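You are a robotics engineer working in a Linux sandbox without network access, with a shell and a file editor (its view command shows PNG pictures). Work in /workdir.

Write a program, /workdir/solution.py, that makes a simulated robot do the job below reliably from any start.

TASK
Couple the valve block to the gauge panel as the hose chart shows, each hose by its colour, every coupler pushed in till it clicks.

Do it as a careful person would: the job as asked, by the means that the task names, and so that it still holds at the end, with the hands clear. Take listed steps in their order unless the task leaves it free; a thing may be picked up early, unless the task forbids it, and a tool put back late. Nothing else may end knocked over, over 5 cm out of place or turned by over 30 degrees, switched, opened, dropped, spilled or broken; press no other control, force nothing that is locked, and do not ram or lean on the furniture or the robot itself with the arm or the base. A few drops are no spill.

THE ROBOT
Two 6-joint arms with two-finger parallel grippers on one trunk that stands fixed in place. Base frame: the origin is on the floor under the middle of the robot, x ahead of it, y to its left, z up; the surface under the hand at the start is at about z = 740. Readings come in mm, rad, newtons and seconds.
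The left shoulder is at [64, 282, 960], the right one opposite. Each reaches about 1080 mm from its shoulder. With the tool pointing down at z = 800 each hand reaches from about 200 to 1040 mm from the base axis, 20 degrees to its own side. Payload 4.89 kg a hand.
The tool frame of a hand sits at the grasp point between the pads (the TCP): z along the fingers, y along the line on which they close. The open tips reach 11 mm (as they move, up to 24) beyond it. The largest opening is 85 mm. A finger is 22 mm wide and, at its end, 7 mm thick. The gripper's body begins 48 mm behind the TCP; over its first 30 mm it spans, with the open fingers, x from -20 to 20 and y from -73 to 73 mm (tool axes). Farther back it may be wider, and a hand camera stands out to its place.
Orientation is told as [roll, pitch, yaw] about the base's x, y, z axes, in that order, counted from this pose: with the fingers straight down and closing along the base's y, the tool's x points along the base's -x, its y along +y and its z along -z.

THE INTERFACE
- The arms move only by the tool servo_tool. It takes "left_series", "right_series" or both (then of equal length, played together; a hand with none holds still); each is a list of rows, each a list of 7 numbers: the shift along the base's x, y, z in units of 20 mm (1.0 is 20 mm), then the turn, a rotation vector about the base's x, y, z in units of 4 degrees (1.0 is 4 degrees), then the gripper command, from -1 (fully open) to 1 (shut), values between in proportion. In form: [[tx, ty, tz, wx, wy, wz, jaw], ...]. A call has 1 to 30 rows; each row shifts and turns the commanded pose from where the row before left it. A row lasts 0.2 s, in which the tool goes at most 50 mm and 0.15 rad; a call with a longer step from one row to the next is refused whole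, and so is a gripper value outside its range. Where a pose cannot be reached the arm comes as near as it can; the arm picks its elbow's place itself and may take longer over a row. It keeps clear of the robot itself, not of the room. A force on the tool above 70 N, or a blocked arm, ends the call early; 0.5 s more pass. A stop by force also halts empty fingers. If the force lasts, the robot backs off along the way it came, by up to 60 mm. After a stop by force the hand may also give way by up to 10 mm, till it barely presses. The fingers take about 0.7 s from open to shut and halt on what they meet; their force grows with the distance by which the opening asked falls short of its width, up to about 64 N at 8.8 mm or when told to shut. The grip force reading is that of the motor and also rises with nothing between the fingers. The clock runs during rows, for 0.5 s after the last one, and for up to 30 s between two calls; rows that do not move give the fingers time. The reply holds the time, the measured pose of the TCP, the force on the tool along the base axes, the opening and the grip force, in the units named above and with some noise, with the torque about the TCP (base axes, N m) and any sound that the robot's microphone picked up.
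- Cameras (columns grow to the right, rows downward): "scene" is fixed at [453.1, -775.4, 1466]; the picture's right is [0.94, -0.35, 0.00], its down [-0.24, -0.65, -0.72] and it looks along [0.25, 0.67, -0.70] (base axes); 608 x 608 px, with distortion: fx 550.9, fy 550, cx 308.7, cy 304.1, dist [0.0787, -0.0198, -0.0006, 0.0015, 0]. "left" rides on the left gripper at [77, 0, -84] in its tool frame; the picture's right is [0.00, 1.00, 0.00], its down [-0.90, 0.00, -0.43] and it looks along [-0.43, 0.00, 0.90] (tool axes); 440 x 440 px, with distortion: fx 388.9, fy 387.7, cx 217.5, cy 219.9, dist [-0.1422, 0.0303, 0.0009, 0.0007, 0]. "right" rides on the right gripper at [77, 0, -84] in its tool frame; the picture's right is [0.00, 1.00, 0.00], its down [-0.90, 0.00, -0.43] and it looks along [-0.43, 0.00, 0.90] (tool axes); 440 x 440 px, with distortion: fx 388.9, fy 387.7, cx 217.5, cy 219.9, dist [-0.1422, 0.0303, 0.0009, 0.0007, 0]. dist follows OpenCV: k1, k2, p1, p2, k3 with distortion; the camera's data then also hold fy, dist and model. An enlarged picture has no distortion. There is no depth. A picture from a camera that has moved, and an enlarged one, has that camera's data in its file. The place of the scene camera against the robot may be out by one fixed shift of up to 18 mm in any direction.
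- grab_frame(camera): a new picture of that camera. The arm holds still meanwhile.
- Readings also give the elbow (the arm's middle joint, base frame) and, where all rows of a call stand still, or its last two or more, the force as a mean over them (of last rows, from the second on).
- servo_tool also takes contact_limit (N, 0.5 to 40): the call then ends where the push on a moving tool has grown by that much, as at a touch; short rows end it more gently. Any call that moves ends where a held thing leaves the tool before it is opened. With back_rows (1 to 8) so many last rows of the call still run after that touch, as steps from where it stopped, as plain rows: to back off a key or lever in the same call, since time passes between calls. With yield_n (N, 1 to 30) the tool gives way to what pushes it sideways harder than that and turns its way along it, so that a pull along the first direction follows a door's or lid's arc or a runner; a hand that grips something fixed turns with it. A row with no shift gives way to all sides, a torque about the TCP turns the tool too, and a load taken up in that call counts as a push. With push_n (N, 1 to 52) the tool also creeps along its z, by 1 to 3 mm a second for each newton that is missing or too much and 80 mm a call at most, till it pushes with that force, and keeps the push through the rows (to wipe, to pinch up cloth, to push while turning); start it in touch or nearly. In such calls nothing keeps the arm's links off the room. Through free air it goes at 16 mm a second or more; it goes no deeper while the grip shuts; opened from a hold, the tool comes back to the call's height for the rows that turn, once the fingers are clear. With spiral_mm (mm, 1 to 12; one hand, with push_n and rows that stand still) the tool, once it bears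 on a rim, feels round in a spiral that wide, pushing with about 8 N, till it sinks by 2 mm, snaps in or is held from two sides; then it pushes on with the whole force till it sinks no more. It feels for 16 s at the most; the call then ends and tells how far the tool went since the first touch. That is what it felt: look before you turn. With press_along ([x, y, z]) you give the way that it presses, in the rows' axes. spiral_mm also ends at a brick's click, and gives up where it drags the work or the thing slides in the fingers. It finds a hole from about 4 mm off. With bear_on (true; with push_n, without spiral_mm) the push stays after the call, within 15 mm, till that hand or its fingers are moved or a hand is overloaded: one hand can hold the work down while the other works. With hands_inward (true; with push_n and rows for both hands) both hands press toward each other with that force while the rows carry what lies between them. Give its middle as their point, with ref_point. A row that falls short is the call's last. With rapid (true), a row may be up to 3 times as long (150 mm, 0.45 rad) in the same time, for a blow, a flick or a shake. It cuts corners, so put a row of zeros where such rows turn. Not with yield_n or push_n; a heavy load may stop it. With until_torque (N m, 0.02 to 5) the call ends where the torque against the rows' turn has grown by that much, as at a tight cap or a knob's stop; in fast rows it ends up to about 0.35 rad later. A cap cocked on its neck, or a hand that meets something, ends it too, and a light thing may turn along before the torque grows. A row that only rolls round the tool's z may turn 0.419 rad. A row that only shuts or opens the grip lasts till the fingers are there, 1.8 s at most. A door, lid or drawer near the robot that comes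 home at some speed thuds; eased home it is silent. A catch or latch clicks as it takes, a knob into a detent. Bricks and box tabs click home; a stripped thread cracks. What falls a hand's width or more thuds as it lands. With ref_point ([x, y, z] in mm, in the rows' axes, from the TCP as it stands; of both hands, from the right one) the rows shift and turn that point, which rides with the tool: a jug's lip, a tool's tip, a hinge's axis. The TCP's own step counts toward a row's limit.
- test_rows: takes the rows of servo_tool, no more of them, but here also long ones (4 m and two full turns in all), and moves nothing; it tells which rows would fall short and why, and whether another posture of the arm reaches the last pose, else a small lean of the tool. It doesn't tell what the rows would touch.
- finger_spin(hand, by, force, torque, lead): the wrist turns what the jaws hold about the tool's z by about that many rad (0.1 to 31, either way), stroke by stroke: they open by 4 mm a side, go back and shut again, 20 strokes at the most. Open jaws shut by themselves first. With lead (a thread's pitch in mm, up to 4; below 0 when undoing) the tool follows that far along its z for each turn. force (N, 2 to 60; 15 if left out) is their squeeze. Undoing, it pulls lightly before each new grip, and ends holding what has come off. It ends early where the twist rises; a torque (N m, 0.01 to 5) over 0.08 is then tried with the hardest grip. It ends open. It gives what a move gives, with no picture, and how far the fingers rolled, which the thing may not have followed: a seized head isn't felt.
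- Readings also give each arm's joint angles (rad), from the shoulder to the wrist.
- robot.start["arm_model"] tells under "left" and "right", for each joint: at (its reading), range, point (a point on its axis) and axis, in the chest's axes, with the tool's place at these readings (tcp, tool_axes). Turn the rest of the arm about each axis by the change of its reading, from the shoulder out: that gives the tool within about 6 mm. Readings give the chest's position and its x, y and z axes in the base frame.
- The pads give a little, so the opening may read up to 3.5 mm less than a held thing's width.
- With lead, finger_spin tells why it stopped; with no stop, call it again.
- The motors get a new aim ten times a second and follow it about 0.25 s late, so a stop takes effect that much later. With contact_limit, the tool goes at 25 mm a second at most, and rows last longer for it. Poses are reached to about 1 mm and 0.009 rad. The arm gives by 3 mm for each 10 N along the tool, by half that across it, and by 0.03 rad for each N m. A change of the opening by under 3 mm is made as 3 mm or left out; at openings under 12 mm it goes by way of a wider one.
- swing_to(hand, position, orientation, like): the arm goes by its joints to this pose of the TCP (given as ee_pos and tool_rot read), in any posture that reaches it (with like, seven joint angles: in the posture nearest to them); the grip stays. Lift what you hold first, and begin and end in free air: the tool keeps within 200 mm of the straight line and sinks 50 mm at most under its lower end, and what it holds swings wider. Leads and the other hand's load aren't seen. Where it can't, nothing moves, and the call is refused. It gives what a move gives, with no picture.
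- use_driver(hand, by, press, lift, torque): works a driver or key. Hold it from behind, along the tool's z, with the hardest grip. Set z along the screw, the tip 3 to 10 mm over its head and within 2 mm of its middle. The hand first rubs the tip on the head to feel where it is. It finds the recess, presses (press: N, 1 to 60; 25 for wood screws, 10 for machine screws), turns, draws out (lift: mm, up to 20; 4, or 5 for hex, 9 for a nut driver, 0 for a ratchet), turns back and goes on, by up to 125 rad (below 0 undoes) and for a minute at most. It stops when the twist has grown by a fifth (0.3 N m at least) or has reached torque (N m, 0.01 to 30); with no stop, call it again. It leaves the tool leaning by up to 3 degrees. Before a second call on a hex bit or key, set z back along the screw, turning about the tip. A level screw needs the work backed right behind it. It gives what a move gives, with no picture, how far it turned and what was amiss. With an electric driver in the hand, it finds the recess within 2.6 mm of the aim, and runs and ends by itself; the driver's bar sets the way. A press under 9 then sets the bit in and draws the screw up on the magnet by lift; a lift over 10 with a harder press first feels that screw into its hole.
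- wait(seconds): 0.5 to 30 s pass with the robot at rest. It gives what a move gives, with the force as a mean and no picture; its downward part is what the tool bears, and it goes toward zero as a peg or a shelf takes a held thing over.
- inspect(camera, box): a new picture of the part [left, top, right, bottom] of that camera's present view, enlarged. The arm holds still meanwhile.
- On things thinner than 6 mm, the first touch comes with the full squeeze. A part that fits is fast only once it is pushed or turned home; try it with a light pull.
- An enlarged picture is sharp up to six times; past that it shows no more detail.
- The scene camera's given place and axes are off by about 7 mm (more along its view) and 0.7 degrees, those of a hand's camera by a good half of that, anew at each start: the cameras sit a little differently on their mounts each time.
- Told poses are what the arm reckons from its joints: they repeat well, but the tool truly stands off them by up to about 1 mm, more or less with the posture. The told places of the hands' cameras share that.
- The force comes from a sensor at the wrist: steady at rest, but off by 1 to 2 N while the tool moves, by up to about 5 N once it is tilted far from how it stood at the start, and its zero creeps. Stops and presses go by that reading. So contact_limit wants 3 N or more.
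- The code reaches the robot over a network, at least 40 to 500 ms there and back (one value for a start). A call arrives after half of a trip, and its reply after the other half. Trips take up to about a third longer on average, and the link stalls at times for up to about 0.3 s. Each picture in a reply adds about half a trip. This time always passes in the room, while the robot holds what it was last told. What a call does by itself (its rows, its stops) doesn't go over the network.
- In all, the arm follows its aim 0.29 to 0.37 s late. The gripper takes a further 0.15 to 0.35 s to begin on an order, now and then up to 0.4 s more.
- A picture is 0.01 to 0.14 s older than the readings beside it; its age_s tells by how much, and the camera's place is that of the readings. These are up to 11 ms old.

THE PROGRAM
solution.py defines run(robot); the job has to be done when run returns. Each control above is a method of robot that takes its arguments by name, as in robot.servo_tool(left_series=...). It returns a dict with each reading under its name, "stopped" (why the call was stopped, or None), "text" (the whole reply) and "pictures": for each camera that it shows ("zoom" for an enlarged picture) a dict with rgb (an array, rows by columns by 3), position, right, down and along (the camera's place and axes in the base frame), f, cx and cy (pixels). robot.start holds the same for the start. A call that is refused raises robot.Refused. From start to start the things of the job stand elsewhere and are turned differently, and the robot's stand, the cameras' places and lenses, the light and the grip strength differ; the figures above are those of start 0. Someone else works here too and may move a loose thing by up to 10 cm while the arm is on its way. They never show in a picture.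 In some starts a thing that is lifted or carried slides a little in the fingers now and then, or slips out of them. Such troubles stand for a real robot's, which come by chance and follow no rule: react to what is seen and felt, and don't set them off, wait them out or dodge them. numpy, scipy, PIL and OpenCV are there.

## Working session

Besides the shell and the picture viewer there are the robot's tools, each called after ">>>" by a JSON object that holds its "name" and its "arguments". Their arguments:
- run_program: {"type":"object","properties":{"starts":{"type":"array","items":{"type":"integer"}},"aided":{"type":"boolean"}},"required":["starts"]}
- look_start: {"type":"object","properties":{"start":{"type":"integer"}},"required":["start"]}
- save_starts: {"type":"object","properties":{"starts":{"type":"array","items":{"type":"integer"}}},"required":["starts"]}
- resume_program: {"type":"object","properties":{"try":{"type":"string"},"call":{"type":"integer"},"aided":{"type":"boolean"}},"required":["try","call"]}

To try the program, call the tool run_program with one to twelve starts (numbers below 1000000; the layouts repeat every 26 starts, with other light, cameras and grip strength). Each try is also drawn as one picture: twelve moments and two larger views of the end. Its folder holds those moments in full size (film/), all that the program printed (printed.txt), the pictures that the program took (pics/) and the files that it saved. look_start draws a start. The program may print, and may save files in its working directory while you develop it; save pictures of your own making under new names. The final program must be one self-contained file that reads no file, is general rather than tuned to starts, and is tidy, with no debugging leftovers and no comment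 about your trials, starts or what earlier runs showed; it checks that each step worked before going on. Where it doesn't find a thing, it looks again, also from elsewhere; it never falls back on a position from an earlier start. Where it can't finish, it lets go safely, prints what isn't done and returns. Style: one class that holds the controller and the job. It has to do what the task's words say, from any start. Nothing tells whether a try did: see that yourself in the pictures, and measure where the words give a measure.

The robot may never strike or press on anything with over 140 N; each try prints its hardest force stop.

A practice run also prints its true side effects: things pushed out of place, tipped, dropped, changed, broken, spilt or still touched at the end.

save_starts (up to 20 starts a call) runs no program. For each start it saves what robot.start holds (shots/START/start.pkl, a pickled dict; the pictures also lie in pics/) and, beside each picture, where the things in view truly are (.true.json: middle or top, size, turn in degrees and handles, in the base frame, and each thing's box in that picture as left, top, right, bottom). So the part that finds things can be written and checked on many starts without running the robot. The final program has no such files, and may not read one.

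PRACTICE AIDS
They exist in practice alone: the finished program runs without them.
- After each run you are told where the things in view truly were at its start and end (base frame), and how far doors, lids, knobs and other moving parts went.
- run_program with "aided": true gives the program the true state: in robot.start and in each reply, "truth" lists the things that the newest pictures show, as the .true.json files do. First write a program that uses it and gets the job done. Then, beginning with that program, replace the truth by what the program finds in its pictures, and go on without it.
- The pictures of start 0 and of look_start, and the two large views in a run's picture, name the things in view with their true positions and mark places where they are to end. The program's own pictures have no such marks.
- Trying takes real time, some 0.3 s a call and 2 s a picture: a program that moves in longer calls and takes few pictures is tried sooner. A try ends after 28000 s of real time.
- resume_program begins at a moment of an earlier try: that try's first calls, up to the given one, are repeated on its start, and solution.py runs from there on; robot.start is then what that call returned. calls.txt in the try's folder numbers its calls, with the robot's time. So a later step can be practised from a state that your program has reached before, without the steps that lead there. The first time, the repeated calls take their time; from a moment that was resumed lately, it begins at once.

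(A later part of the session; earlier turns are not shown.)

```bash
cd /workdir && sed -n 420,830p core.py
```

```text
                continue
            hull = cv2.convexHull(contour)
            quad = cv2.approxPolyDP(hull, 0.04 * cv2.arcLength(hull, True), True).reshape(-1, 2).astype(float)
            if len(quad) != 4 or quad.min() < 5 or quad.max() > len(white) - 6:
                continue
            flat = self.on_level(view, self.straighten(view, quad), self.origin[2] + np.mean(ROW_TOP))
            if np.abs(np.linalg.norm(flat - np.roll(flat, 1, 0), axis=1) - LABEL_SIZE).max() > 6:
                continue
            edges = [self.fit_edge(view, white, quad[i], quad[(i + 1) % 4], quad.mean(0)) for i in range(4)]
            if all(edge is not None for edge in edges):
                corners = np.cross(np.roll(edges, 1, 0), edges)
                labels.append(corners / corners[:, 2:])
        return labels

    def fit_edge(self, view, white, start, end, inside):
        """The straight edge of a label between two rough corners, as a line in the camera's axes."""
        normal = np.array([end[1] - start[1], start[0] - end[0]]) / np.linalg.norm(end - start)
        normal *= np.sign(normal @ (start - inside))
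        steps = np.arange(-1.5, 4.01, 0.25)
        feet = start + np.linspace(0.15, 0.85, 12)[:, None] * (end - start)
        probes = feet[:, None] + steps[:, None] * normal
        fall = -np.diff(map_coordinates(white, [probes[..., 1], probes[..., 0]], order=3), axis=1)
        if fall.max(1).min() <= 0:
            return None
        fall = np.maximum(fall - 0.5 * fall.max(1, keepdims=True), 0)
        points = self.straighten(view, feet + (fall @ (steps[1:] - 0.125) / fall.sum(1))[:, None] * normal)[:, :2]
        _, spread, directions = np.linalg.svd(points - points.mean(0))
        if spread[1] / np.sqrt(len(points)) * view["K"][0, 0] > 0.3:
            return None
        return np.r_[directions[1], -directions[1] @ points.mean(0)]

    def name_labels(self, view, labels):
        """Match labels to the rig's pattern: pairs of port and corners, and the rig's place and yaw."""
        ports = list(itertools.product((VALVE, GAUGE), range(6)))
        pattern = np.array([self.label_place(*port) for port in ports])
        seen = np.array([self.on_level(view, corners, self.origin[2] + np.mean(ROW_TOP)).mean(0) for corners in labels])
        best, best_score = ([], None), 0.0
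        for yaw in range(-12, 13, 2):
            turned = pattern @ self.turn("z", yaw).T
            for centre, anchor in itertools.product(seen, turned):
                miss = np.linalg.norm((seen[:, None] - (turned + centre - anchor))[..., :2], axis=2)
                score = np.maximum(1 - (miss.min(1) / 11) ** 2, 0).sum()
                if score > best_score:
                    pairs = [(ports[m.argmin()], corners) for m, corners in zip(miss, labels) if m.min() < 11]
                    best, best_score = (pairs, np.r_[(centre - anchor)[:2], self.origin[2], yaw]), score
        return best

    def find_rig(self):
        """Find the two blocks roughly, by their labels."""
        for y, x in itertools.product((0.0, -150.0, 150.0, -300.0, 300.0), (0.0, 100.0, -100.0)):
            hand = "right" if y <= 0 else "left"
            view = self.look(hand, np.array([760.0 + x, y - 30.0, self.origin[2]]), 440.0, 0.0, 5.0)
            pairs, rig = self.name_labels(view, self.find_labels(view)) if view else ([], None)
            if len(pairs) >= 8:
                self.origin, self.rig_axes = rig[:3], self.turn("z", rig[3])
                return
        raise Trouble("the valve block and the gauge panel were not found")

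    def calibrate(self, hand):
        """Fit the camera's mount and the rig's place to the labels, seen from several sides."""
        target = self.to_base([45.0, 0.0, 40.0])
        heading = self.heading(hand, target)
        sightings, views = [], 0
        for yaw, pitch, distance in ((0, 15, 320), (65, 10, 320), (65, -20, 280), (0, -25, 280), (-65, -20, 280),
                                     (-65, 10, 320), (-30, 0, 360), (30, 0, 360), (0, -10, 400)):
            if views >= 6:
                break
            view = self.look(hand, target, distance, heading + yaw, pitch)
            found = 0
            for corners in self.find_labels(view) if view else []:
                for port in itertools.product((VALVE, GAUGE), range(6)):
                    flat = self.to_rig(self.on_level(view, corners, self.origin[2] + ROW_TOP[port[0]]))
                    if np.linalg.norm(flat.mean(0) - self.label_place(*port)) < 20:
                        signs = np.sign(flat - flat.mean(0)) * [1, 1, 0]
                        sightings.append((view, corners, self.label_place(*port) + signs * LABEL_SIZE / 2))
                        found += 1
            views += found >= 3
        if views < 4:
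            raise Trouble(f"the {hand} camera saw too few labels")

        def misses(x):
            turn = self.turn("z", x[9])
            out = []
            for view, corners, model in sightings:
                view = self.mounted(view, x[:6])
                local = (model @ turn.T + x[6:9] - view["origin"]) @ view["axes"].T
                out.append((local[:, :2] / local[:, 2:] - corners[:, :2]).ravel() * view["K"][0, 0])
            return np.concatenate(out)

        yaw = np.degrees(np.arctan2(self.rig_axes[1, 0], self.rig_axes[0, 0]))
        fit = least_squares(misses, np.r_[np.zeros(6), self.origin, yaw], loss="cauchy", f_scale=0.6)
        if np.median(np.abs(fit.fun)) > 0.8:
            raise Trouble(f"the labels do not fit the {hand} camera's views")
        self.mount[hand], self.rig[hand] = fit.x[:6], fit.x[6:]
        rig = np.mean(list(self.rig.values()), axis=0)
        self.origin, self.rig_axes = rig[:3], self.turn("z", rig[3])
        self.tint[hand] = self.bench_tint([sighting[0] for sighting in sightings[::4]])

    def bench_tint(self, views):
        """The colour cast of a camera, from the grey bench in front of the valve block."""
        spots = self.to_base(list(itertools.product(range(-150, -70, 10), range(-200, 201, 20), [0])))
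        samples = []
        for view in views:
            u, v = np.round(self.project(view, spots)).astype(int).T
            inside = (np.minimum(u, v) >= 0) & (np.maximum(u, v) < len(view["rgb"]))
            samples.append(cv2.blur(view["rgb"], (5, 5))[v[inside], u[inside]])
        samples = np.concatenate(samples)
        return np.median(samples / samples.mean(1, keepdims=True), axis=0)

    # ------------------------------------------------------------------ reading the chart

    def read_chart(self):
        """Which two ports each colour joins, from the dots at the ends of the chart's lines."""
        for (distance, pitch), y in itertools.product(((540, -20), (620, -10), (460, -35)), (0, -130, 130)):
            view = self.look(HANDS[y < 0] if y else self.busy, self.to_base([400.0, y, 130.0]), distance, 0.0, pitch)
            rows = view and self.chart_rows(view, distance)
            if rows:
                self.chart = {colour: ((GAUGE, rows[0].index(colour)), (VALVE, rows[1].index(colour)))
                              for colour in COLOURS}
                return
        raise Trouble("the hose chart could not be read")

    def chart_rows(self, view, distance):
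        """The colours of the chart's upper and lower dots from left to right, or None."""
        on_chart, painted = self.unhidden(view) & self.facing(view, CHART_FACE), self.paint(view, distance, 0.6)
        pixels = np.argwhere(on_chart & (painted != BARE))
        directions = self.straighten(view, pixels[:, ::-1])[:, :2]
        depths = {}
        for number, colour in enumerate(COLOURS):
            mask = (painted == number).astype(np.uint8)
            depth, pieces = cv2.distanceTransform(mask, cv2.DIST_L2, 5), cv2.connectedComponents(mask)[1]
            depths[colour] = cv2.GaussianBlur(depth * ~np.isin(pieces, pieces[depth > 10.0]), (0, 0), 1.0)[tuple(pixels.T)]
        dots = {}
        for colour in HUES:
            first = depths[colour].argmax()
            second = (depths[colour] * (np.abs(pixels[:, 0] - pixels[first, 0]) > 40)).argmax()
            dots[colour] = sorted((first, second), key=lambda dot: -pixels[dot, 0])
        rows = []
        for row in (0, 1):
            found = {colour: dots[colour][row] for colour in HUES}
            off = np.abs(np.polyval(np.polyfit(*directions[list(found.values())].T, 1), directions[:, 0]) - directions[:, 1])
            found["black"] = (depths["black"] * (off < 0.01)).argmax()
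            order = sorted(COLOURS, key=lambda colour: -directions[found[colour], 0])
            steps = -np.diff([directions[found[colour], 0] for colour in order])
            radii = [depths[colour][dot] for colour, dot in found.items()]
            if (off[list(found.values())].max() >= 0.01 or steps.min() < 0.65 * steps.max()
                    or min(radii) < max(0.55 * max(radii), 2.5)):
                return None
            rows.append(order)
        return rows

    # ------------------------------------------------------------------ finding couplers on the bench

    def top_view(self, view):
        """The painted view as a map of the bench, one cell per mm."""
        painted = self.paint(view, view["origin"][2] - self.origin[2])
        painted = np.where(self.unhidden(view) & ~self.facing(view, FIXTURES), painted, UNSEEN)
        x, y = np.mgrid[BENCH_X[0]:BENCH_X[1], -BENCH_Y:BENCH_Y]
        return self.sample(view, painted, self.to_base(np.dstack([x, y, np.full(x.shape, RADIUS)])), UNSEEN)

    def survey(self, strips):
        """A map of the bench, from views over these distances to the left of the rig."""
        plan = np.full((int(BENCH_X[1] - BENCH_X[0]), int(2 * BENCH_Y)), UNSEEN, np.int8)
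        nearest = np.full(plan.shape, np.inf)
        for y in strips:
            view = self.look(HANDS[y < 0] if y else self.busy, self.to_base([20.0, y, 0.0]), 420.0, 0.0, 20.0)
            if view:
                part, off = self.top_view(view), np.abs(np.arange(-BENCH_Y, BENCH_Y) - y)
                better = (part != UNSEEN) & (off < nearest)
                plan, nearest = np.where(better, part, plan), np.where(better, off, nearest)
        return plan

    @staticmethod
    def read_map(plan, points):
        """Cells of a bench map at points given in the rig's x and y."""
        cells = np.round(points[..., :2] - [BENCH_X[0], -BENCH_Y]).astype(int)
        inside = np.all((cells >= 0) & (cells < plan.shape), axis=-1)
        return np.where(inside, plan[cells[..., 0] * inside, cells[..., 1] * inside], UNSEEN)

    def cells_beside(self, plan, coupler, backward, across):
        """Cells of a bench map in a grid that is laid out from the middle of a coupler."""
        grid = np.array(list(itertools.product(backward, across, [0.0])), float)
        return self.read_map(plan, self.to_rig(coupler["middle"] + grid @ self.turn("z", coupler["yaw"]).T))

    def crowding(self, plan, coupler):
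        """The share of the room for the fingers that other things take up."""
        return np.mean(self.cells_beside(plan, coupler, range(-10, 25, 2), [*range(-22, -11, 2), *range(12, 23, 2)]) > BARE)

    def find_couplers(self, plan, colour):
        """Lying couplers of a colour on a bench map, best first: middle of the sleeve, yaw, tilt and score."""
        number = COLOURS.index(colour)
        dense = cv2.blur((plan == number).astype(np.float32), (13, 13))
        spots = np.argwhere(dense[::2, ::2] > 0.55) * 2.0 + [BENCH_X[0], -BENCH_Y]
        yaws = np.arange(0, 360, 7.5)
        turns = np.array([self.turn("z", yaw)[:2, :2] for yaw in yaws])

        def share(backward, across):
            offsets = np.array(list(itertools.product(backward, across)), float) @ turns.transpose(0, 2, 1)
            return (self.read_map(plan, spots[:, None, None] + offsets) == number).mean(2)

        body = share(range(-12, 13, 4), (-6, -3, 0, 3, 6))
        spots, body = spots[body.max(1) > 0.6], body[body.max(1) > 0.6]
        hose = np.max([share((34, 37, 40, 43), (side,)) for side in (-3, 0, 3)], axis=0)
        score = (body + 0.3 * hose - 0.5 * share(range(-12, 13, 4), (-12, 12))
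                 - 0.4 * share((-20, -24, -28), (-6, 0, 6)) - 0.3 * share((20, 24), (-7, 7))
                 - 0.1 * share((-34, -38, -42), (-2, 2)))
        found = []
        while score.size and score.max() > 0.85:
            spot, yaw = np.unravel_index(score.argmax(), score.shape)
            found.append({"colour": colour, "middle": self.to_base([*spots[spot], RADIUS]), "tilt": 0.0,
                          "yaw": self.wrap(yaws[yaw] + self.rig["right"][3]), "score": score.max()})
            offsets = (spots - spots[spot]) @ turns[yaw]
            score[(np.abs(offsets[:, 0]) < 26) & (np.abs(offsets[:, 1]) < 13)] = 0
        return found

    def nose_axis(self, coupler):
        return self.attitude(coupler["yaw"], coupler["tilt"])[:, 0]

    def sleeve_gap(self, view, directions, middle, yaw, tilt):
        """How far directions of a view pass outside the outline of a sleeve, in mm."""
        ring = np.linspace(0, 2 * np.pi, 24, endpoint=False)
        rims = np.array([(end, RADIUS * np.cos(a), RADIUS * np.sin(a)) for end in (-SLEEVE / 2, SLEEVE / 2) for a in ring])
        local = (middle + rims @ self.attitude(yaw, tilt).T - view["origin"]) @ view["axes"].T
        flat = local[:, :2] / local[:, 2:]
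        outline = flat[cv2.convexHull(flat.astype(np.float32), returnPoints=False).ravel()]
        edges = np.roll(outline, -1, 0) - outline
        normals = edges[:, ::-1] * [1, -1] / np.linalg.norm(edges, axis=1, keepdims=True)
        return (directions[:, :2] @ normals.T - (outline * normals).sum(1)).max(1) * local[:, 2].mean()

    def fit_sleeve(self, sightings):
        """A coupler's pose from the outline of its sleeve, or None; a single view leaves height and tilt as they are.

        Each sighting is a view and the coupler as it was roughly placed for that view.
        """
        outlines = []
        for view, coupler in sightings:
            distance = np.linalg.norm(coupler["middle"] - view["origin"])
            scale = view["K"][0, 0] / distance
            mask = ((self.paint(view, distance) == COLOURS.index(coupler["colour"])) & self.unhidden(view)).astype(np.uint8)
            for step, width in ((cv2.MORPH_CLOSE, 2.5), (cv2.MORPH_OPEN, 3.0)):
                mask = cv2.morphologyEx(mask, step, self.disc(width * scale))
            contours = cv2.findContours(mask, cv2.RETR_EXTERNAL, cv2.CHAIN_APPROX_NONE)[0]
            if not contours:
                return None
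            directions = self.straighten(view, np.concatenate(contours)[::2])
            near = np.abs(self.sleeve_gap(view, directions, coupler["middle"], coupler["yaw"], coupler["tilt"])) < 7
            if near.sum() < 16 * scale:
                return None
            outlines.append((view, directions[near], scale))
        x = np.r_[coupler["middle"], coupler["yaw"], coupler["tilt"], 0.0]
        free = np.diag([1.0, 1.0, 1.0, 4.0, 4.0, 1.0])[[0, 1, 3, 5] if len(sightings) == 1 else slice(None)]

        def misses(change):
            *middle, yaw, tilt, swell = x + change @ free
            gaps = [self.sleeve_gap(view, directions, middle, yaw, tilt) - swell for view, directions, _ in outlines]
            return np.r_[np.concatenate(gaps), tilt / 30, swell]

        for tolerance in (2.0, 0.4):
            fit = least_squares(misses, np.zeros(len(free)), loss="cauchy", f_scale=tolerance, max_nfev=40)
            x = x + fit.x @ free
        share = (np.abs(fit.fun) < 0.8).sum() / sum((SLEEVE + 2 * RADIUS) * scale for _, _, scale in outlines)
        if share < 0.6 or abs(x[5]) > 1.1:
            return None
        return {**coupler, "middle": x[:3], "yaw": self.wrap(x[3]), "tilt": x[4], "fit": share, "swell": x[5]}

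    def examine(self, coupler):
        """The exact pose of a coupler, from close views on either side of it, or None."""
        hand = HANDS[int(self.to_rig(coupler["middle"])[1] < 0)]
        sightings = []
        for aside in (45.0, -45.0):
            whole = self.look(hand, coupler["middle"], 280.0, coupler["yaw"], 20.0, aside)
            found = [c for c in (self.find_couplers(self.top_view(whole), coupler["colour"]) if whole else [])
                     if np.linalg.norm(c["middle"] - coupler["middle"]) < 20]
            if not found:
                return None
            coupler = min(found, key=lambda c: np.linalg.norm(c["middle"] - coupler["middle"]))
            sightings.append((self.picture(hand, (whole, coupler["middle"])), coupler))
        fitted = self.fit_sleeve(sightings)
        if fitted is None or not 2.0 < self.to_rig(fitted["middle"])[2] < 45.0:
            return None
        fitted["flat"] = self.to_rig(fitted["middle"])[2] < RADIUS + 2.5 and abs(fitted["tilt"]) < 7
        if fitted["flat"]:
            fitted["middle"][2], fitted["tilt"] = self.origin[2] + RADIUS, 0.0
        return fitted

    def find_end(self, colour, port):
        """The loose coupler of a hose that is best taken to this port, and the bench map; None if none is at hand."""
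        side = self.side[colour]
        for strips in ((470 * side, 260 * side), (0, -260 * side, -470 * side)):
            plan = self.survey(strips)
            couplers = self.find_couplers(plan, colour)
            handy = [c for c in couplers if all(np.linalg.norm(c["middle"] - place) > 12 for place in self.awkward)]
            handy.sort(key=lambda c: 1500 * max(1.2 - c["score"], 0) + 1500 * self.crowding(plan, c)
                       + 100 * (self.direct_way(c, port) is None) + np.linalg.norm(c["middle"] - self.port_place(port)))
            for coupler in handy[:3]:
                fitted = self.examine(coupler)
                if fitted:
                    return fitted, plan
            if len(handy) < len(couplers):
                break
        return None

    def order_of_work(self):
        """The colours: a hose before those that it lies on, and otherwise the ones nearest to the rig first."""
        first = 1 if self.busy == "left" else -1
        plan = self.survey([first * y for y in (260, 470, -260, -470)])
        masks = {colour: (plan == number).astype(np.uint8) for number, colour in enumerate(COLOURS)}
        offset, covered = {}, {}
        for colour, mask in masks.items():
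            across = np.nonzero(cv2.morphologyEx(mask, cv2.MORPH_OPEN, self.disc(3)))[1] - BENCH_Y
            offset[colour] = np.median(across) if len(across) else 0.0
            self.side[colour] = 1 if offset[colour] >= 0 else -1
            between = np.zeros(mask.shape, bool)
            for angle, reach in itertools.product(np.radians(np.arange(0, 180, 15)), (6, 10, 15)):
                step = np.round(reach * np.array([np.cos(angle), np.sin(angle)])).astype(int)
                between |= (np.roll(mask, step, (0, 1)) & np.roll(mask, -step, (0, 1))) > 0
            for other in COLOURS:
                covered[colour, other] = np.sum(between & (masks[other] > 0)) if other != colour else 0
        order, left = [], list(COLOURS)
        while left:
            order.append(min(left, key=lambda colour: (
                sum(covered[colour, other] > 2 * covered[other, colour] + 15 for other in left), abs(offset[colour]))))
            left.remove(order[-1])
        return order

    # ------------------------------------------------------------------ taking and laying couplers

    def grasp_pose(self, coupler, lean):
        """Pose that has the fingertips round a sleeve, with the hand leaning back over the hose."""
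        own = self.attitude(coupler["yaw"], coupler["tilt"])
        heel = coupler["middle"] - 2.0 * own[:, 0] + 7.0 * own[:, 2]
        pitch = lean + coupler["tilt"]
        return heel - self.attitude(coupler["yaw"], pitch) @ HEEL, coupler["yaw"], pitch

    def can_grasp(self, hand, coupler, lean):
        place, yaw, pitch = self.grasp_pose(coupler, lean)
        return (0 <= pitch <= 62 and self.reaches(hand, place, yaw, pitch, 16.0)
                and self.clearance(hand, place, yaw, pitch, self.outline) > 5)

    def plug_yaw(self, hand, port, lean):
        """The best yaw for plugging with a hand that leans so against the coupler, or None."""
        mouth = self.port_place(port)
        others = [self.port_place(other) for other in self.standing if other != port]
        options = []
        for yaw in range(-80, 81, 10):
            axes = self.attitude(yaw, lean - 90.0)
            place = mouth + 18.0 * UP - axes @ HEEL
            if not self.reaches(hand, place + 30.0 * UP, yaw, lean - 90.0, 16.0):
                continue
            if self.clearance(hand, place, yaw, lean - 90.0, self.outline) < 4:
                continue
            lens = place + axes @ CAMERA
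            room = min([np.linalg.norm((lens - other)[:2]) for other in others] + [70.0])
            options.append((0.25 * abs(yaw) - room, yaw))
        return min(options)[1] if options else None

    def direct_way(self, coupler, port):
        """Hand and lean that take this coupler straight to the port, or None."""
        hands = sorted(HANDS, key=lambda hand: np.linalg.norm(coupler["middle"] - self.arms[hand]["base"]))
        for hand, lean in itertools.product(hands, (60, 55, 50, 45, 40, 35)):
            if self.can_grasp(hand, coupler, lean) and self.plug_yaw(hand, port, lean) is not None:
                return hand, lean
        return None

    def anchor(self, colour):
        """Where a hose leaves the coupler that stands in a port, or None."""
        ports = [port for port in self.chart[colour] if port in self.standing]
        return self.port_place(ports[0]) + (SLEEVE + FERRULE) * UP if ports else None

    def free_spots(self, coupler, plan):
        """Poses on the open bench that a coupler's hose reaches to, the nearest and clearest first."""
        anchor, spots = self.anchor(coupler["colour"]), []
        for x, y, yaw in itertools.product(range(-110, 101, 30), range(-480, 481, 40), range(-120, 121, 20)):
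            spot = {**coupler, "middle": self.to_base([x, y, RADIUS]), "yaw": float(yaw), "tilt": 0.0}
            if (abs(y) < 220 and x > -100) or (anchor is not None and np.linalg.norm(spot["middle"] - anchor) > 370):
                continue
            near = self.cells_beside(plan, spot, range(-36, 57, 4), range(-32, 33, 4))
            behind = self.cells_beside(plan, spot, range(60, 141, 5), range(-30, 31, 5))
            clutter = np.mean(near != BARE) + 0.3 * np.mean((behind > BARE) & (behind != COLOURS.index(coupler["colour"])))
            spots.append((np.linalg.norm(spot["middle"] - coupler["middle"]) + 2 * abs(self.wrap(yaw - coupler["yaw"]))
                          + 3000 * clutter, spot))
        return [spot for _, spot in sorted(spots, key=lambda pair: pair[0])]

    def staging_way(self, coupler, port, plan):
        """Hand, lean and spot for laying a coupler where it can be taken to the port from, or None."""
        ways = [way for way in itertools.product(HANDS, (20, 0, 40)) if self.can_grasp(way[0], coupler, way[1])]
        spots = self.free_spots(coupler, plan) if ways else []
        for least, spot in itertools.product((50, 40), spots):
            way = next((way for way in ways if self.can_grasp(way[0], spot, way[1])), None)
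            settled = ({**spot, "middle": spot["middle"] - 20 * self.nose_axis(spot), "yaw": spot["yaw"] + turn}
                       for turn in (-12, 12))
            if way and all((self.direct_way(pose, port) or (None, 0))[1] >= least for pose in settled):
                return (*way, spot)
        return None

    def pick(self, hand, coupler, lean):
        """Take a lying coupler; gives the place of its nose's tip in the tool frame."""
        place, yaw, pitch = self.grasp_pose(coupler, lean)
        self.opening[hand] = AJAR
        self.travel(hand, place + 22.0 * UP, yaw, pitch)
        self.go(hand, place + 18.0 * UP, yaw, pitch, rest=1)
        seen, axis = self.fit_sleeve([(self.picture(hand), coupler)]), self.nose_axis(coupler)
        moved = seen["middle"] - coupler["middle"] if seen else np.zeros(3)
        moved -= axis * np.clip(moved @ axis, -1.0, 4.0)    # the shaded rear of the sleeve makes it seem further on
        if np.linalg.norm(moved) > 1.5:
            coupler = {**seen, "middle": coupler["middle"] + moved}
            place, yaw, pitch = self.grasp_pose(coupler, lean)
            self.go(hand, place + 14.0 * UP, yaw, pitch, rest=1)
        self.go(hand, place - (4.0 if coupler["flat"] else 0.0) * UP, yaw, pitch, speed=3.0, contact_limit=5.0)
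        short = self.pose(hand)[0][2] - place[2]
        if short > 2.5:
```

```bash
cd /workdir && sed -n 830,1213p core.py
```

```text
        if short > 2.5:
            self.awkward.append(coupler["middle"])
            raise Trouble(f"the fingers met something beside the {coupler['colour']} coupler")
        if coupler["flat"]:
            coupler = {**coupler, "middle": coupler["middle"] + (short + 1.0) * UP}
        if self.state["stopped"]:
            self.shift(hand, 1.2 * UP)
        width = self.set_jaws(hand, 0.0)
        if abs(width - 2 * RADIUS) > 1.2:
            self.awkward.append(coupler["middle"])
            raise Trouble(f"the grip on the {coupler['colour']} coupler was {width} mm wide")
        place, axes = self.pose(hand)
        self.held = (coupler, lean)
        self.shift(hand, 40.0 * UP)
        self.check_grip(hand)
        return (coupler["middle"] + (SLEEVE / 2 + NOSE) * self.nose_axis(coupler) - place) @ axes * [1, 0, 1]

    def check_grip(self, hand):
        if abs(self.state[hand + "_width"] - 2 * RADIUS) > 2.0:
            raise Trouble("the coupler slipped out of the fingers")

    def lay(self, hand, spot, lean):
        """Lay the held coupler on the bench, drawing its hose out behind it."""
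        place, yaw, pitch = self.grasp_pose(spot, lean)
        self.travel(hand, place - 70.0 * self.nose_axis(spot) + 110.0 * UP, yaw, pitch, speed=30.0, over=150.0)
        self.go(hand, place + 12.0 * UP, yaw, pitch, speed=20.0, rest=1)
        self.go(hand, place, yaw, pitch, speed=3.0, contact_limit=5.0)
        self.release(hand)

    def release(self, hand):
        self.set_jaws(hand, max(AJAR, self.opening[hand]))
        self.held = None
        self.shift(hand, 40.0 * UP)

    # ------------------------------------------------------------------ plugging

    def heard_click(self):
        return any("snap" in sound or "click" in sound for sound in self.sounds)

    def plug(self, hand, nose, lean, port):
        """Set the held coupler into a port and push it in till it clicks."""
        yaw, pitch = self.plug_yaw(hand, port, lean), lean - 90.0
        if yaw is None:
            raise Trouble(f"port {self.port_name(port)} is out of the {hand} hand's reach")
        mouth, ahead = self.port_place(port, hand), self.turn("z", yaw)[:, 0]
        place = mouth - self.attitude(yaw, pitch) @ nose
        self.travel(hand, place + 60.0 * UP, yaw, pitch, speed=30.0, over=200.0)
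        for attempt in range(3):
            if attempt:
                self.sweep_mouth(hand, place, yaw, pitch, ahead if attempt == 1 else self.attitude(yaw, pitch)[:, 1])
            self.go(hand, place + 5.0 * UP, yaw, pitch, speed=10.0, rest=1)
            self.go(hand, place + 3.0 * UP + (0.0, -2.0, 2.0)[attempt] * ahead, yaw, pitch, rest=1)
            self.check_grip(hand)
            if self.enter_bore(hand, nose, mouth):
                break
            self.shift(hand, 30.0 * UP)
        else:
            raise Trouble(f"the bore of port {self.port_name(port)} was not found")
        self.standing[port], self.held = self.held[0]["colour"], None
        if self.heard_click():
            self.clicked.add(port)
            self.back_off(hand, yaw, pitch)
            return
        tip = self.point(hand, nose)
        axis = tip + ahead * ((mouth - tip) @ ahead)
        self.press_home(hand, port, axis + (NOSE + SLEEVE) * UP, yaw, pitch)

    def sweep_mouth(self, hand, place, yaw, pitch, way):
        """Wipe the nose across a port, to move a hose that may lie on it."""
        self.go(hand, place - 17.0 * way + 22.0 * UP, yaw, pitch, speed=10.0)
        self.go(hand, place - 17.0 * way + 1.5 * UP, yaw, pitch, speed=4.0, contact_limit=5.0)
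        self.go(hand, place + 16.0 * way + 1.5 * UP, yaw, pitch, speed=4.0, contact_limit=5.0)

    def enter_bore(self, hand, nose, mouth):
        """Lower the nose into the port below it; tells whether the bore holds it."""
        self.sounds.clear()
        self.shift(hand, -24.0 * UP, speed=2.0, contact_limit=15.0)
        for searched in (False, True):
            self.check_grip(hand)
            depth = mouth[2] - self.point(hand, nose)[2]
            if self.heard_click() or (4.0 < depth < 11.5 and self.held_sideways(hand)):
                return True
            if searched or depth > 9.0 or depth < -2.5:
                return False
            self.play(hand, [self.row(hand)] * 2, push_n=18.0, spiral_mm=5.0, press_along=[0.0, 0.0, -1.0])

    def held_sideways(self, hand):
        """Whether the held coupler meets a wall on both sides."""
        across, pushes = self.pose(hand)[1][:, 1], []
        idle = self.force(hand)
        for by in (2.5, -5.0):
            self.shift(hand, by * across, rest=1)
            pushes.append(-np.sign(by) * (self.force(hand) - idle) @ across)
        self.shift(hand, 2.5 * across)
        return min(pushes) > 1.5 and sum(pushes) > 5.0

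    def press_home(self, hand, port, shoulder, yaw, pitch):
        """Take a standing coupler by its ferrule and push on its shoulder, rocking it so that it cannot wedge."""
        axes, ahead = self.attitude(yaw, pitch), self.turn("z", yaw)[:, 0]
        seated = self.port_place(port, hand)[2] + SLEEVE
        self.sounds.clear()
        for bias in (-0.5, -3.0, 2.0):
            self.set_jaws(hand, AJAR - 3.0)
            self.go(hand, shoulder + bias * ahead + 2.0 * UP - axes @ TOE, yaw, pitch, speed=8.0, rest=1)
            width = self.set_jaws(hand, 0.0)
            if width > 13.5:
                shoulder = shoulder + 4.0 * UP
                continue
            if width < 7.5:
                del self.standing[port]
                break
            idle = self.force(hand)
            self.shift(hand, -15.0 * UP - 1.5 * ahead, speed=3.0)
            for swing in range(12):
                push = (self.force(hand) - idle)[2]
                home = swing >= 2 and push > 30.0 and self.point(hand, TOE)[2] < seated + 1.2
                if self.heard_click() or home:
                    self.clicked.add(port)
                if port in self.clicked or push > 55.0:
                    break
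                phase = np.linspace(0.0, np.pi, 7)[:, None]
                path = ((-1) ** (swing + 1) * 4.5 * np.sin(phase) * ahead + (-1) ** (swing // 2) * 2.0
                        * np.sin(2 * phase) * axes[:, 1] - 2.5 * phase / np.pi * UP)
                self.play(hand, [self.row(hand, step) for step in np.diff(path, axis=0)])
            self.shift(hand, max(push, 0.0) / STIFFNESS * UP + 1.5 * ahead)
            if port in self.clicked:
                break
        self.back_off(hand, yaw, pitch)
        if port not in self.clicked:
            raise Trouble(f"no click at port {self.port_name(port)}")

    def back_off(self, hand, yaw, pitch):
        """Let go of a standing coupler and draw the hand away from its hose."""
        self.set_jaws(hand, AJAR - 2.0)
        clear = self.pose(hand)[0] - 40.0 * self.attitude(yaw, pitch - 15.0)[:, 2]
        self.go(hand, clear, yaw, pitch, speed=12.0)
        self.shift(hand, -70.0 * self.attitude(yaw, pitch)[:, 2], speed=20.0)

    def press_again(self, port):
        """Come back to a coupler that stands in its port, and push it home."""
        hands = sorted(HANDS, key=lambda hand: np.linalg.norm(self.port_place(port) - self.arms[hand]["base"]))
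        colour = self.standing.pop(port)
        ways = [(hand, self.plug_yaw(hand, port, lean), lean - 90.0) for hand in hands for lean in (50, 60)]
        self.standing[port] = colour
        hand, yaw, pitch = next((way for way in ways if way[1] is not None), (None,) * 3)
        if hand is None:
            raise Trouble(f"port {self.port_name(port)} is out of reach")
        shoulder, axes = self.port_place(port, hand) + (SLEEVE + 6.0) * UP, self.attitude(yaw, pitch)
        before = shoulder + 2.0 * UP - axes @ TOE - 40.0 * self.attitude(yaw, pitch - 15.0)[:, 2]
        self.opening[hand] = AJAR - 3.0
        self.travel(hand, before - 70.0 * axes[:, 2], yaw, pitch)
        self.go(hand, before, yaw, pitch, speed=15.0, rest=1)
        self.press_home(hand, port, shoulder, yaw, pitch)

    def check_ports(self):
        """Look whether each sleeve sits on its port; one that is not seen so no longer counts as clicked."""
        doubtful = set(self.clicked)
        disc = np.array([(x, y, 0.0) for x, y in itertools.product(range(-6, 7, 2), repeat=2) if np.hypot(x, y) < 6.5])
        for y, yaw, pitch in ((0, 0, -20), (70, -25, -15), (-70, 25, -15), (-70, -20, -30), (70, 20, -30), (0, 0, -5)):
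            view = doubtful and self.look(self.busy, self.to_base([70.0, y, 60.0]), 370.0, yaw, pitch)
            if not view:
                continue
            painted, light = self.paint(view, 370.0), view["rgb"].max(2)
            dark = (light < 0.4 * np.percentile(light, 85)) & np.isin(painted, (BARE, COLOURS.index("black")))
            for port in list(doubtful):
                colour = self.standing[port]
                mask = (dark if colour == "black" else painted == COLOURS.index(colour)) & self.unhidden(view)
                foot, top = (self.sample(view, mask, self.port_place(port) + points, False).mean()
                             for points in (disc, 0.6 * disc + 22.0 * UP))
                if foot > 0.8 and top > 0.6:
                    doubtful.remove(port)
        self.clicked -= doubtful

    # ------------------------------------------------------------------ fetching a stray end by its hose

    def trace_hoses(self, side):
        """Points in space along each hose, from a row of views over one side of the bench and the rig."""
        views = [self.look(HANDS[side < 0], self.to_base([60.0, side * y, 40.0]), 440.0, 0.0, (25.0, -5.0)[n % 2])
                 for n, y in enumerate(range(500, -201, -100))]
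        return self.match_views([view for view in views if view])

    def match_views(self, views):
        """For each colour, the points in space that several views show in that colour."""
        layers = [(self.paint(view, 440.0), self.unhidden(view) & ~self.facing(view, CHART + BACK_WALL),
                   self.facing(view, VALVE_BLOCK), self.facing(view, GAUGE_PANEL)) for view in views]
        levels = self.origin[2] + np.arange(1.0, 260.0, 2.0)
        hoses = {}
        for number, colour in enumerate(COLOURS):
            votes = []
            for painted, free, valve, panel in layers:
                known = free & ~{"blue": panel, "black": valve | panel}.get(colour, np.zeros_like(free))
                mask = ((painted == number) & known).astype(np.float32)
                against = known & (cv2.dilate(mask, self.disc(5)) == 0)
                votes.append(cv2.GaussianBlur(mask, (0, 0), 1.3) - against * np.where(valve | panel, 0.25, 0.7))
            points = []
            for view, own in zip(views, votes):
                pixels = np.argwhere(own[::2, ::2] > 0.6)[:, ::-1] * 2
                if len(pixels) == 0:
                    continue
                rays = self.straighten(view, pixels) @ view["axes"]
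                lengths = (levels - view["origin"][2]) / np.minimum(rays[:, 2:], -1e-3)
                line = view["origin"] + rays[:, None] * lengths[..., None]
                support = sum(self.sample(other, vote, line, 0.0) for other, vote in zip(views, votes) if other is not view)
                points.append(line[np.arange(len(line)), support.argmax(1)][support.max(1) > 1.3])
            hoses[colour] = self.thin_out(np.concatenate(points + [np.zeros((0, 3))]))
        return hoses

    def thin_out(self, points):
        """One point for each small cube that holds several, without stray bits and fixed things."""
        points = points[(self.gap_to_fixtures(points) > -10) & (self.to_rig(points)[:, 0] > BENCH_X[0] - 15)]
        if len(points) == 0:
            return points
        _, cube, counts = np.unique(np.round(points / 7.0), axis=0, return_inverse=True, return_counts=True)
        points = np.array([points[cube.ravel() == n].mean(0) for n in np.flatnonzero(counts >= 3)]).reshape(-1, 3)
        if len(points) == 0:
            return points
        piece = connected_components(cdist(points, points) < 14.0)[1]
        return points[np.bincount(piece)[piece] >= 4]

    def lengths_along(self, points, start):
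        """Length of hose from a start to each of its points, with the unseen parts taken as straight."""
        nodes = np.vstack([start, points])
        gaps = cdist(nodes, nodes) + 1e-3
        links = np.where((gaps < 14.0) | (minimum_spanning_tree(gaps).toarray() > 0), gaps, 0.0)
        return dijkstra(links, directed=False, indices=0)[1:]

    def pinch_way(self, point, along):
        """Hand and pose that pinch a hose which runs so through this point, or None."""
        hands = sorted(HANDS, key=lambda hand: np.linalg.norm(point - self.arms[hand]["base"]))
        toward = np.degrees(np.arctan2(-along[1], -along[0]))
        for hand, pitch, yaw in itertools.product(hands, (0.0, -20.0, 20.0, -40.0), (toward, toward + 180.0)):
            axes = self.attitude(yaw, pitch)
            place = point - axes @ [-7.0 * np.sign(pitch), 0.0, 19.0]
            if (self.reaches(hand, place, yaw, pitch, 25.0) and abs(self.wrap(yaw - self.heading(hand, place))) < 120
                    and self.clearance(hand, place + 6.0 * UP, yaw, pitch, self.outline) > 2):
                return hand, place, yaw, pitch
        return None

    def choose_pinch(self, hoses, colour):
        """Where to pinch a hose near its stray end: the way, the hose's direction, its length before and after."""
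        points, anchor = hoses[colour], self.anchor(colour)
        if len(points) < 4:
            raise Trouble(f"the {colour} hose was not found")
        if anchor is None:
            end = points[np.linalg.norm(points - self.to_base([70.0, 0.0, 0.0]), axis=1).argmin()]
            before = self.lengths_along(points, points[self.lengths_along(points, end).argmax()])
            length = before.max()
        else:
            before, length = self.lengths_along(points, anchor), HOSE + SLEEVE
        foreign = np.concatenate([hose for other, hose in hoses.items() if other != colour])
        for n in np.argsort(-before):
            distance = np.linalg.norm(points - points[n], axis=1)
            strand = (distance < 20.0) & (np.abs(before - before[n]) < 30.0)
            others = np.concatenate([foreign, points[np.abs(before - before[n]) > 45.0], np.reshape(self.awkward, (-1, 3))])
            if (strand.sum() < 3 or before[n] > before.max() - 12.0 or (anchor is not None and before[n] < 130.0)
                    or np.any(np.linalg.norm(others - points[n], axis=1) < 20.0)):
                continue
            middle = points[strand].mean(0)
            along = np.linalg.svd(points[strand] - middle)[2][0]
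            along *= np.sign((points[strand] - middle) @ along @ before[strand])
            way = abs(along[2]) < 0.75 and self.pinch_way(middle, along)
            if way:
                return way, along, before[n], length - before[n] + NOSE
        raise Trouble(f"the {colour} hose cannot be pinched anywhere")

    def fetch(self, colour):
        """Lift a hose near an end that cannot be taken where it is, and lay that end on the open bench."""
        side, anchor = self.side[colour], self.anchor(colour)
        hoses = self.trace_hoses(side)
        (hand, place, yaw, pitch), along, before, after = self.choose_pinch(hoses, colour)
        self.opening[hand] = AJAR - 4.0
        self.travel(hand, place + 30.0 * UP, yaw, pitch, speed=30.0)
        self.go(hand, place, yaw, pitch, speed=3.0, contact_limit=5.0)
        if self.state["stopped"]:
            self.shift(hand, 1.2 * UP)
        self.awkward.append(self.point(hand, np.array([0.0, 0.0, 19.0])))
        if not 2.0 < self.set_jaws(hand, 0.0) < 2 * RADIUS + 1.5:
            raise Trouble(f"the fingers missed the {colour} hose")
        self.awkward.pop()

        foreign = np.concatenate([hose for other, hose in hoses.items() if other != colour] + [[[1e4, 0.0, 0.0]]])
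        side = 1 if hand == "left" else -1
        spots = self.to_base([(x, side * y, 0.0) for x in (-70, -30, 10) for y in range(240, 441, 20)])
        lanes = spots[:, None] + np.arange(0.0, 121.0, 20.0)[:, None] * [1, 0, 0]
        room = cdist(lanes.reshape(-1, 3), foreign).reshape(len(spots), -1).min(1)
        spot = spots[np.argmax(np.minimum(room, 55.0) - 0.05 * np.linalg.norm(spots - self.origin, axis=1))]
        height = min(after + 80.0, 400.0)
        turned = np.clip(self.wrap(yaw - np.degrees(np.arctan2(-along[1], -along[0]))), -90.0, 90.0)
        poses = [(np.r_[place[:2], max(place[2], self.origin[2] + height)], yaw, pitch),
                 (spot + height * UP, turned, 0.0), (spot + min(after + 20.0, height) * UP, turned, 0.0),
                 (spot + [min(after, 140.0), 0.0, 45.0], turned, 0.0)]
        if anchor is not None:
            poses = [(anchor + (goal - anchor) * min(1.0, (before - 30.0) / np.linalg.norm(goal - anchor)), *angles)
                     for goal, *angles in poses]
        for goal, *angles in poses:
            goal[2] += max(0.0, 10.0 - self.clearance(hand, goal, *angles, self.outline))
            if not self.go(hand, goal, *angles, speed=5.0, contact_limit=7.0):
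                break
        self.release(hand)

    # ------------------------------------------------------------------ the job

    @staticmethod
    def port_name(port):
        return PORT_NAMES[port[0]][port[1]]

    def work_on(self, colour, port):
        """One step toward having a hose's coupler clicked into this port."""
        if port in self.standing:
            return self.press_again(port)
        end = self.find_end(colour, port)
        if end is None:
            return self.fetch(colour)
        coupler, plan = end
        self.side[colour] = 1 if self.to_rig(coupler["middle"])[1] > 0 else -1
        way = self.direct_way(coupler, port)
        if way:
            return self.plug(way[0], self.pick(way[0], coupler, way[1]), way[1], port)
        way = self.staging_way(coupler, port, plan)
        if way is None:
            self.awkward.append(coupler["middle"])
            raise Trouble(f"the {colour} coupler cannot be taken where it lies")
        self.pick(way[0], coupler, way[1])
        return self.lay(way[0], way[2], way[1])

    def let_go(self):
        """Put down what the working hand holds, and lift the hand clear."""
        hand = self.busy
        if self.held and self.state[hand + "_width"] > 3.0:
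            try:
                return self.lay(hand, *self.held)
            except (Trouble, self.robot.Refused) as trouble:
                print(f"Could not lay the coupler back: {trouble}")
        return self.release(hand)

    def connect(self, colour, steps):
        """Couple both ends of a hose, in so many steps at the most."""
        for _ in range(steps):
            ports = [port for port in self.chart[colour] if port not in self.clicked]
            if not ports:
                return
            try:
                self.work_on(colour, ports[0])
            except (Trouble, self.robot.Refused) as trouble:
                print(f"{colour} hose, port {self.port_name(ports[0])}: {trouble}")
                self.let_go()

    def undone(self):
        return [f"{colour} hose to port {self.port_name(port)}"
                for colour, ports in self.chart.items() for port in ports if port not in self.clicked]

    def do_job(self):
        self.take_over("right")
        self.find_rig()
        for hand in ("right", "left"):
            self.calibrate(hand)
        self.read_chart()
        order = self.order_of_work()
        for _ in range(4):
            for colour in order:
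                self.connect(colour, 8)
            self.check_ports()
            for port in set(self.standing) - self.clicked:
                self.connect(self.standing[port], 1)
            if not self.undone():
                return
            self.awkward.clear()

    def run(self):
        try:
            self.do_job()
        except (Trouble, self.robot.Refused) as trouble:
            print(f"Stopped: {trouble}")
            self.let_go()
        try:
            self.park(self.busy)
        except (Trouble, self.robot.Refused) as trouble:
            print(f"Could not park: {trouble}")
        undone = self.undone() if self.chart else ["all hoses"]
        print("Not done: " + ", ".join(undone) if undone else "All six hoses are coupled.")


def run(robot):
    HoseJob(robot).run()
```

```bash
cd /workdir && cat mo.py vw.py sm.py fake.py mkx.py; ls shots/0 shots/0/pics; ls runs/016_start0 | head -20; nproc; free -g
```

```text
import sys, cv2, numpy as np
# usage: mo.py out cols size files...
out,cols,size=sys.argv[1],int(sys.argv[2]),int(sys.argv[3])
ims=[]
for f in sys.argv[4:]:
    im=cv2.imread(f); h,w=im.shape[:2]; k=size/max(h,w)
    im=cv2.resize(im,None,fx=k,fy=k,interpolation=cv2.INTER_AREA if k<1 else cv2.INTER_CUBIC)
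    c=np.zeros((size,size,3),np.uint8); c[:im.shape[0],:im.shape[1]]=im[:size,:size]
    cv2.putText(c,f.split('/')[-1][:-4],(4,14),0,0.45,(0,255,255),1); ims.append(c)
while len(ims)%cols: ims.append(np.zeros_like(ims[0]))
cv2.imwrite(out,np.vstack([np.hstack(ims[i:i+cols]) for i in range(0,len(ims),cols)]))
# usage: vw.py rundir cols size n n n...  (v/a.png: pictures, with paint if P in env)
import sys,os,cv2
from fake import *
d=sys.argv[1]; cols,size=int(sys.argv[2]),int(sys.argv[3]); j=job(int(d.split('start')[1].strip('/'))%26)
pal=np.array([[255,0,0],[255,128,0],[255,255,0],[0,200,0],[0,0,255],[0,0,0],[90,90,90],[200,200,200]],np.uint8)
ims=[]
for n in sys.argv[4:]:
    v=load(j,f'{d}/v{int(n):03d}.pkl'); l=[v['rgb'].astype(np.uint8)]
    if os.environ.get('P'): l.append(pal[j.paint(v,v['origin'][2]-740)])
    for im in l:
        im=cv2.resize(im,(size,size),interpolation=cv2.INTER_AREA if size<len(im) else cv2.INTER_CUBIC)[...,::-1].copy(); cv2.putText(im,n,(4,14),0,0.5,(0,255,255),1); ims.append(im)
while len(ims)%cols: ims.append(np.zeros_like(ims[0]))
cv2.imwrite('v/a.png',np.vstack([np.hstack(ims[i:i+cols]) for i in range(0,len(ims),cols)]))
import sys,re,os
def summary(d,lim):
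    f=d+'/log.txt' if os.path.exists(d+'/log.txt') else d+'/printed.txt'
    out=[];cur=None
    for l in open(f):
        m=re.match(r' *([\d.]+) c(\d+) v(\d+) +(.*)',l)
        if not m:
            if cur is not None: cur.append('['+l.strip().split(': ',1)[-1][:46]+']')
            else: out.append([l.strip()])
            continue
        t,c,v,b=m.groups(); w=b.split()
        if b.startswith('> work_on'): cur=['%4d c%s v%s %s %s'%(float(t),c,v,w[2],('PTABRL','123456')[int(w[3][1])][int(w[4][0])])]; out.append(cur)
        elif b.startswith('< order'): out.append([b])
        elif cur is None: continue
        elif b.startswith('< examine None'): cur.append('x')
        elif b.startswith('< examine'):
            n=re.findall(r'-?[\d.]+',b); cur.append('E(%d,%d,%d y%d t%d)'%tuple(float(n[i]) for i in (0,1,2,4,3)))
        elif b.startswith('> pick'): cur.append('pick'+w[2][0]+w[-1])
        elif b.startswith('> lay'): cur.append('lay')
        elif b.startswith('> fetch'): cur.append('fetch')
        elif b.startswith('> press_again'): cur.append('again')
        elif b.startswith('> sweep'): cur.append('sweep')
        elif b.startswith('> '): cur.append(w[1]) if w[1] not in ('plug','press_home','let_go') else None
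        elif b.startswith('HEARD'): cur.append(w[1].upper())
        elif b.startswith('< enter_bore False'): cur.append('nobore')
        elif b.startswith('!!'): cur.append('spiral' if 'first touch' in b else '!!'+''.join(re.findall(r'limit at (\d+)',b))+('reach' if 'reach' in b else ''))
        elif b.startswith('doubtful'): out.append([b])
        elif b.startswith('END'): out.append([t,b])
    print('==',d)
    for o in out[:lim]: print(' '.join(o)[:220])
for d in sys.argv[2:]: summary(d,int(sys.argv[1]))
import pickle, numpy as np, sys
sys.path.insert(0,'/workdir')
import core
np.set_printoptions(suppress=True,precision=2,linewidth=200)
class R: pass
def job(start=0):
    r=R(); r.start=pickle.load(open(f'/workdir/shots/{start}/start.pkl','rb')); j=core.HoseJob(r); return j
def load(j,f):
    v,s,t=pickle.load(open(f,'rb')); v['rgb']=v['rgb'].astype(np.float32); j.__dict__.update(s); v['truth']=t; return v
# usage: mkx.py state.pkl exp.py  -> solution.py with embedded state
import sys,pickle,base64,zlib
v,s,t=pickle.load(open(sys.argv[1],'rb'))
st=pickle.load(open('/workdir/shots/%d/start.pkl'%(int(sys.argv[1].split('start')[1].split('/')[0])%26),'rb'))
import numpy as np
def plain(o):
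    if isinstance(o,np.ndarray): return 'np.array(%r)'%o.tolist()
    if isinstance(o,dict): return '{'+', '.join('%r: %s'%(k,plain(x)) for k,x in o.items())+'}'
    if isinstance(o,(list,)): return '['+', '.join(plain(x) for x in o)+']'
    if isinstance(o,(tuple,)): return '('+''.join(plain(x)+', ' for x in o)+')'
    if isinstance(o,np.generic): return repr(o.item())
    return repr(o)
dev=open('dev.py').read().split('def run(robot)')[0]
open('solution.py','w').write(open('core.py').read()+dev+'\nSAVED='+plain(s)+'\nARM='+repr(st['arm_model'])+'''
def resumed(robot):
    np.set_printoptions(suppress=True,precision=1,linewidth=200)
    robot.start.setdefault('arm_model',ARM)
    j=Dev(robot); j.__dict__.update(SAVED); j.outline=j.hull_points(AJAR)
    for h in HANDS: j.opening[h]=0.0 if j.state[h+'_grasp_force']>20 else j.state[h+'_width']
    return j
'''+open(sys.argv[2]).read())
shots/0:
pics
start.pkl

shots/0/pics:
000_left.json
000_left.png
000_left.true.json
000_right.json
000_right.png
000_right.true.json
000_scene.json
000_scene.png
000_scene.true.json
calls.txt
film
film.png
pics
printed.txt
s0039.pkl
s0074.pkl
s0105.pkl
s0139.pkl
s0176.pkl
s0214.pkl
s0247.pkl
s0281.pkl
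s0315.pkl
s0349.pkl
s0382.pkl
s0447.pkl
s0512.pkl
s0556.pkl
s0601.pkl
2
               total        used        free      shared  buff/cache   available
Mem:               3           0           3           0           0           3
Swap:              0           0           0
```

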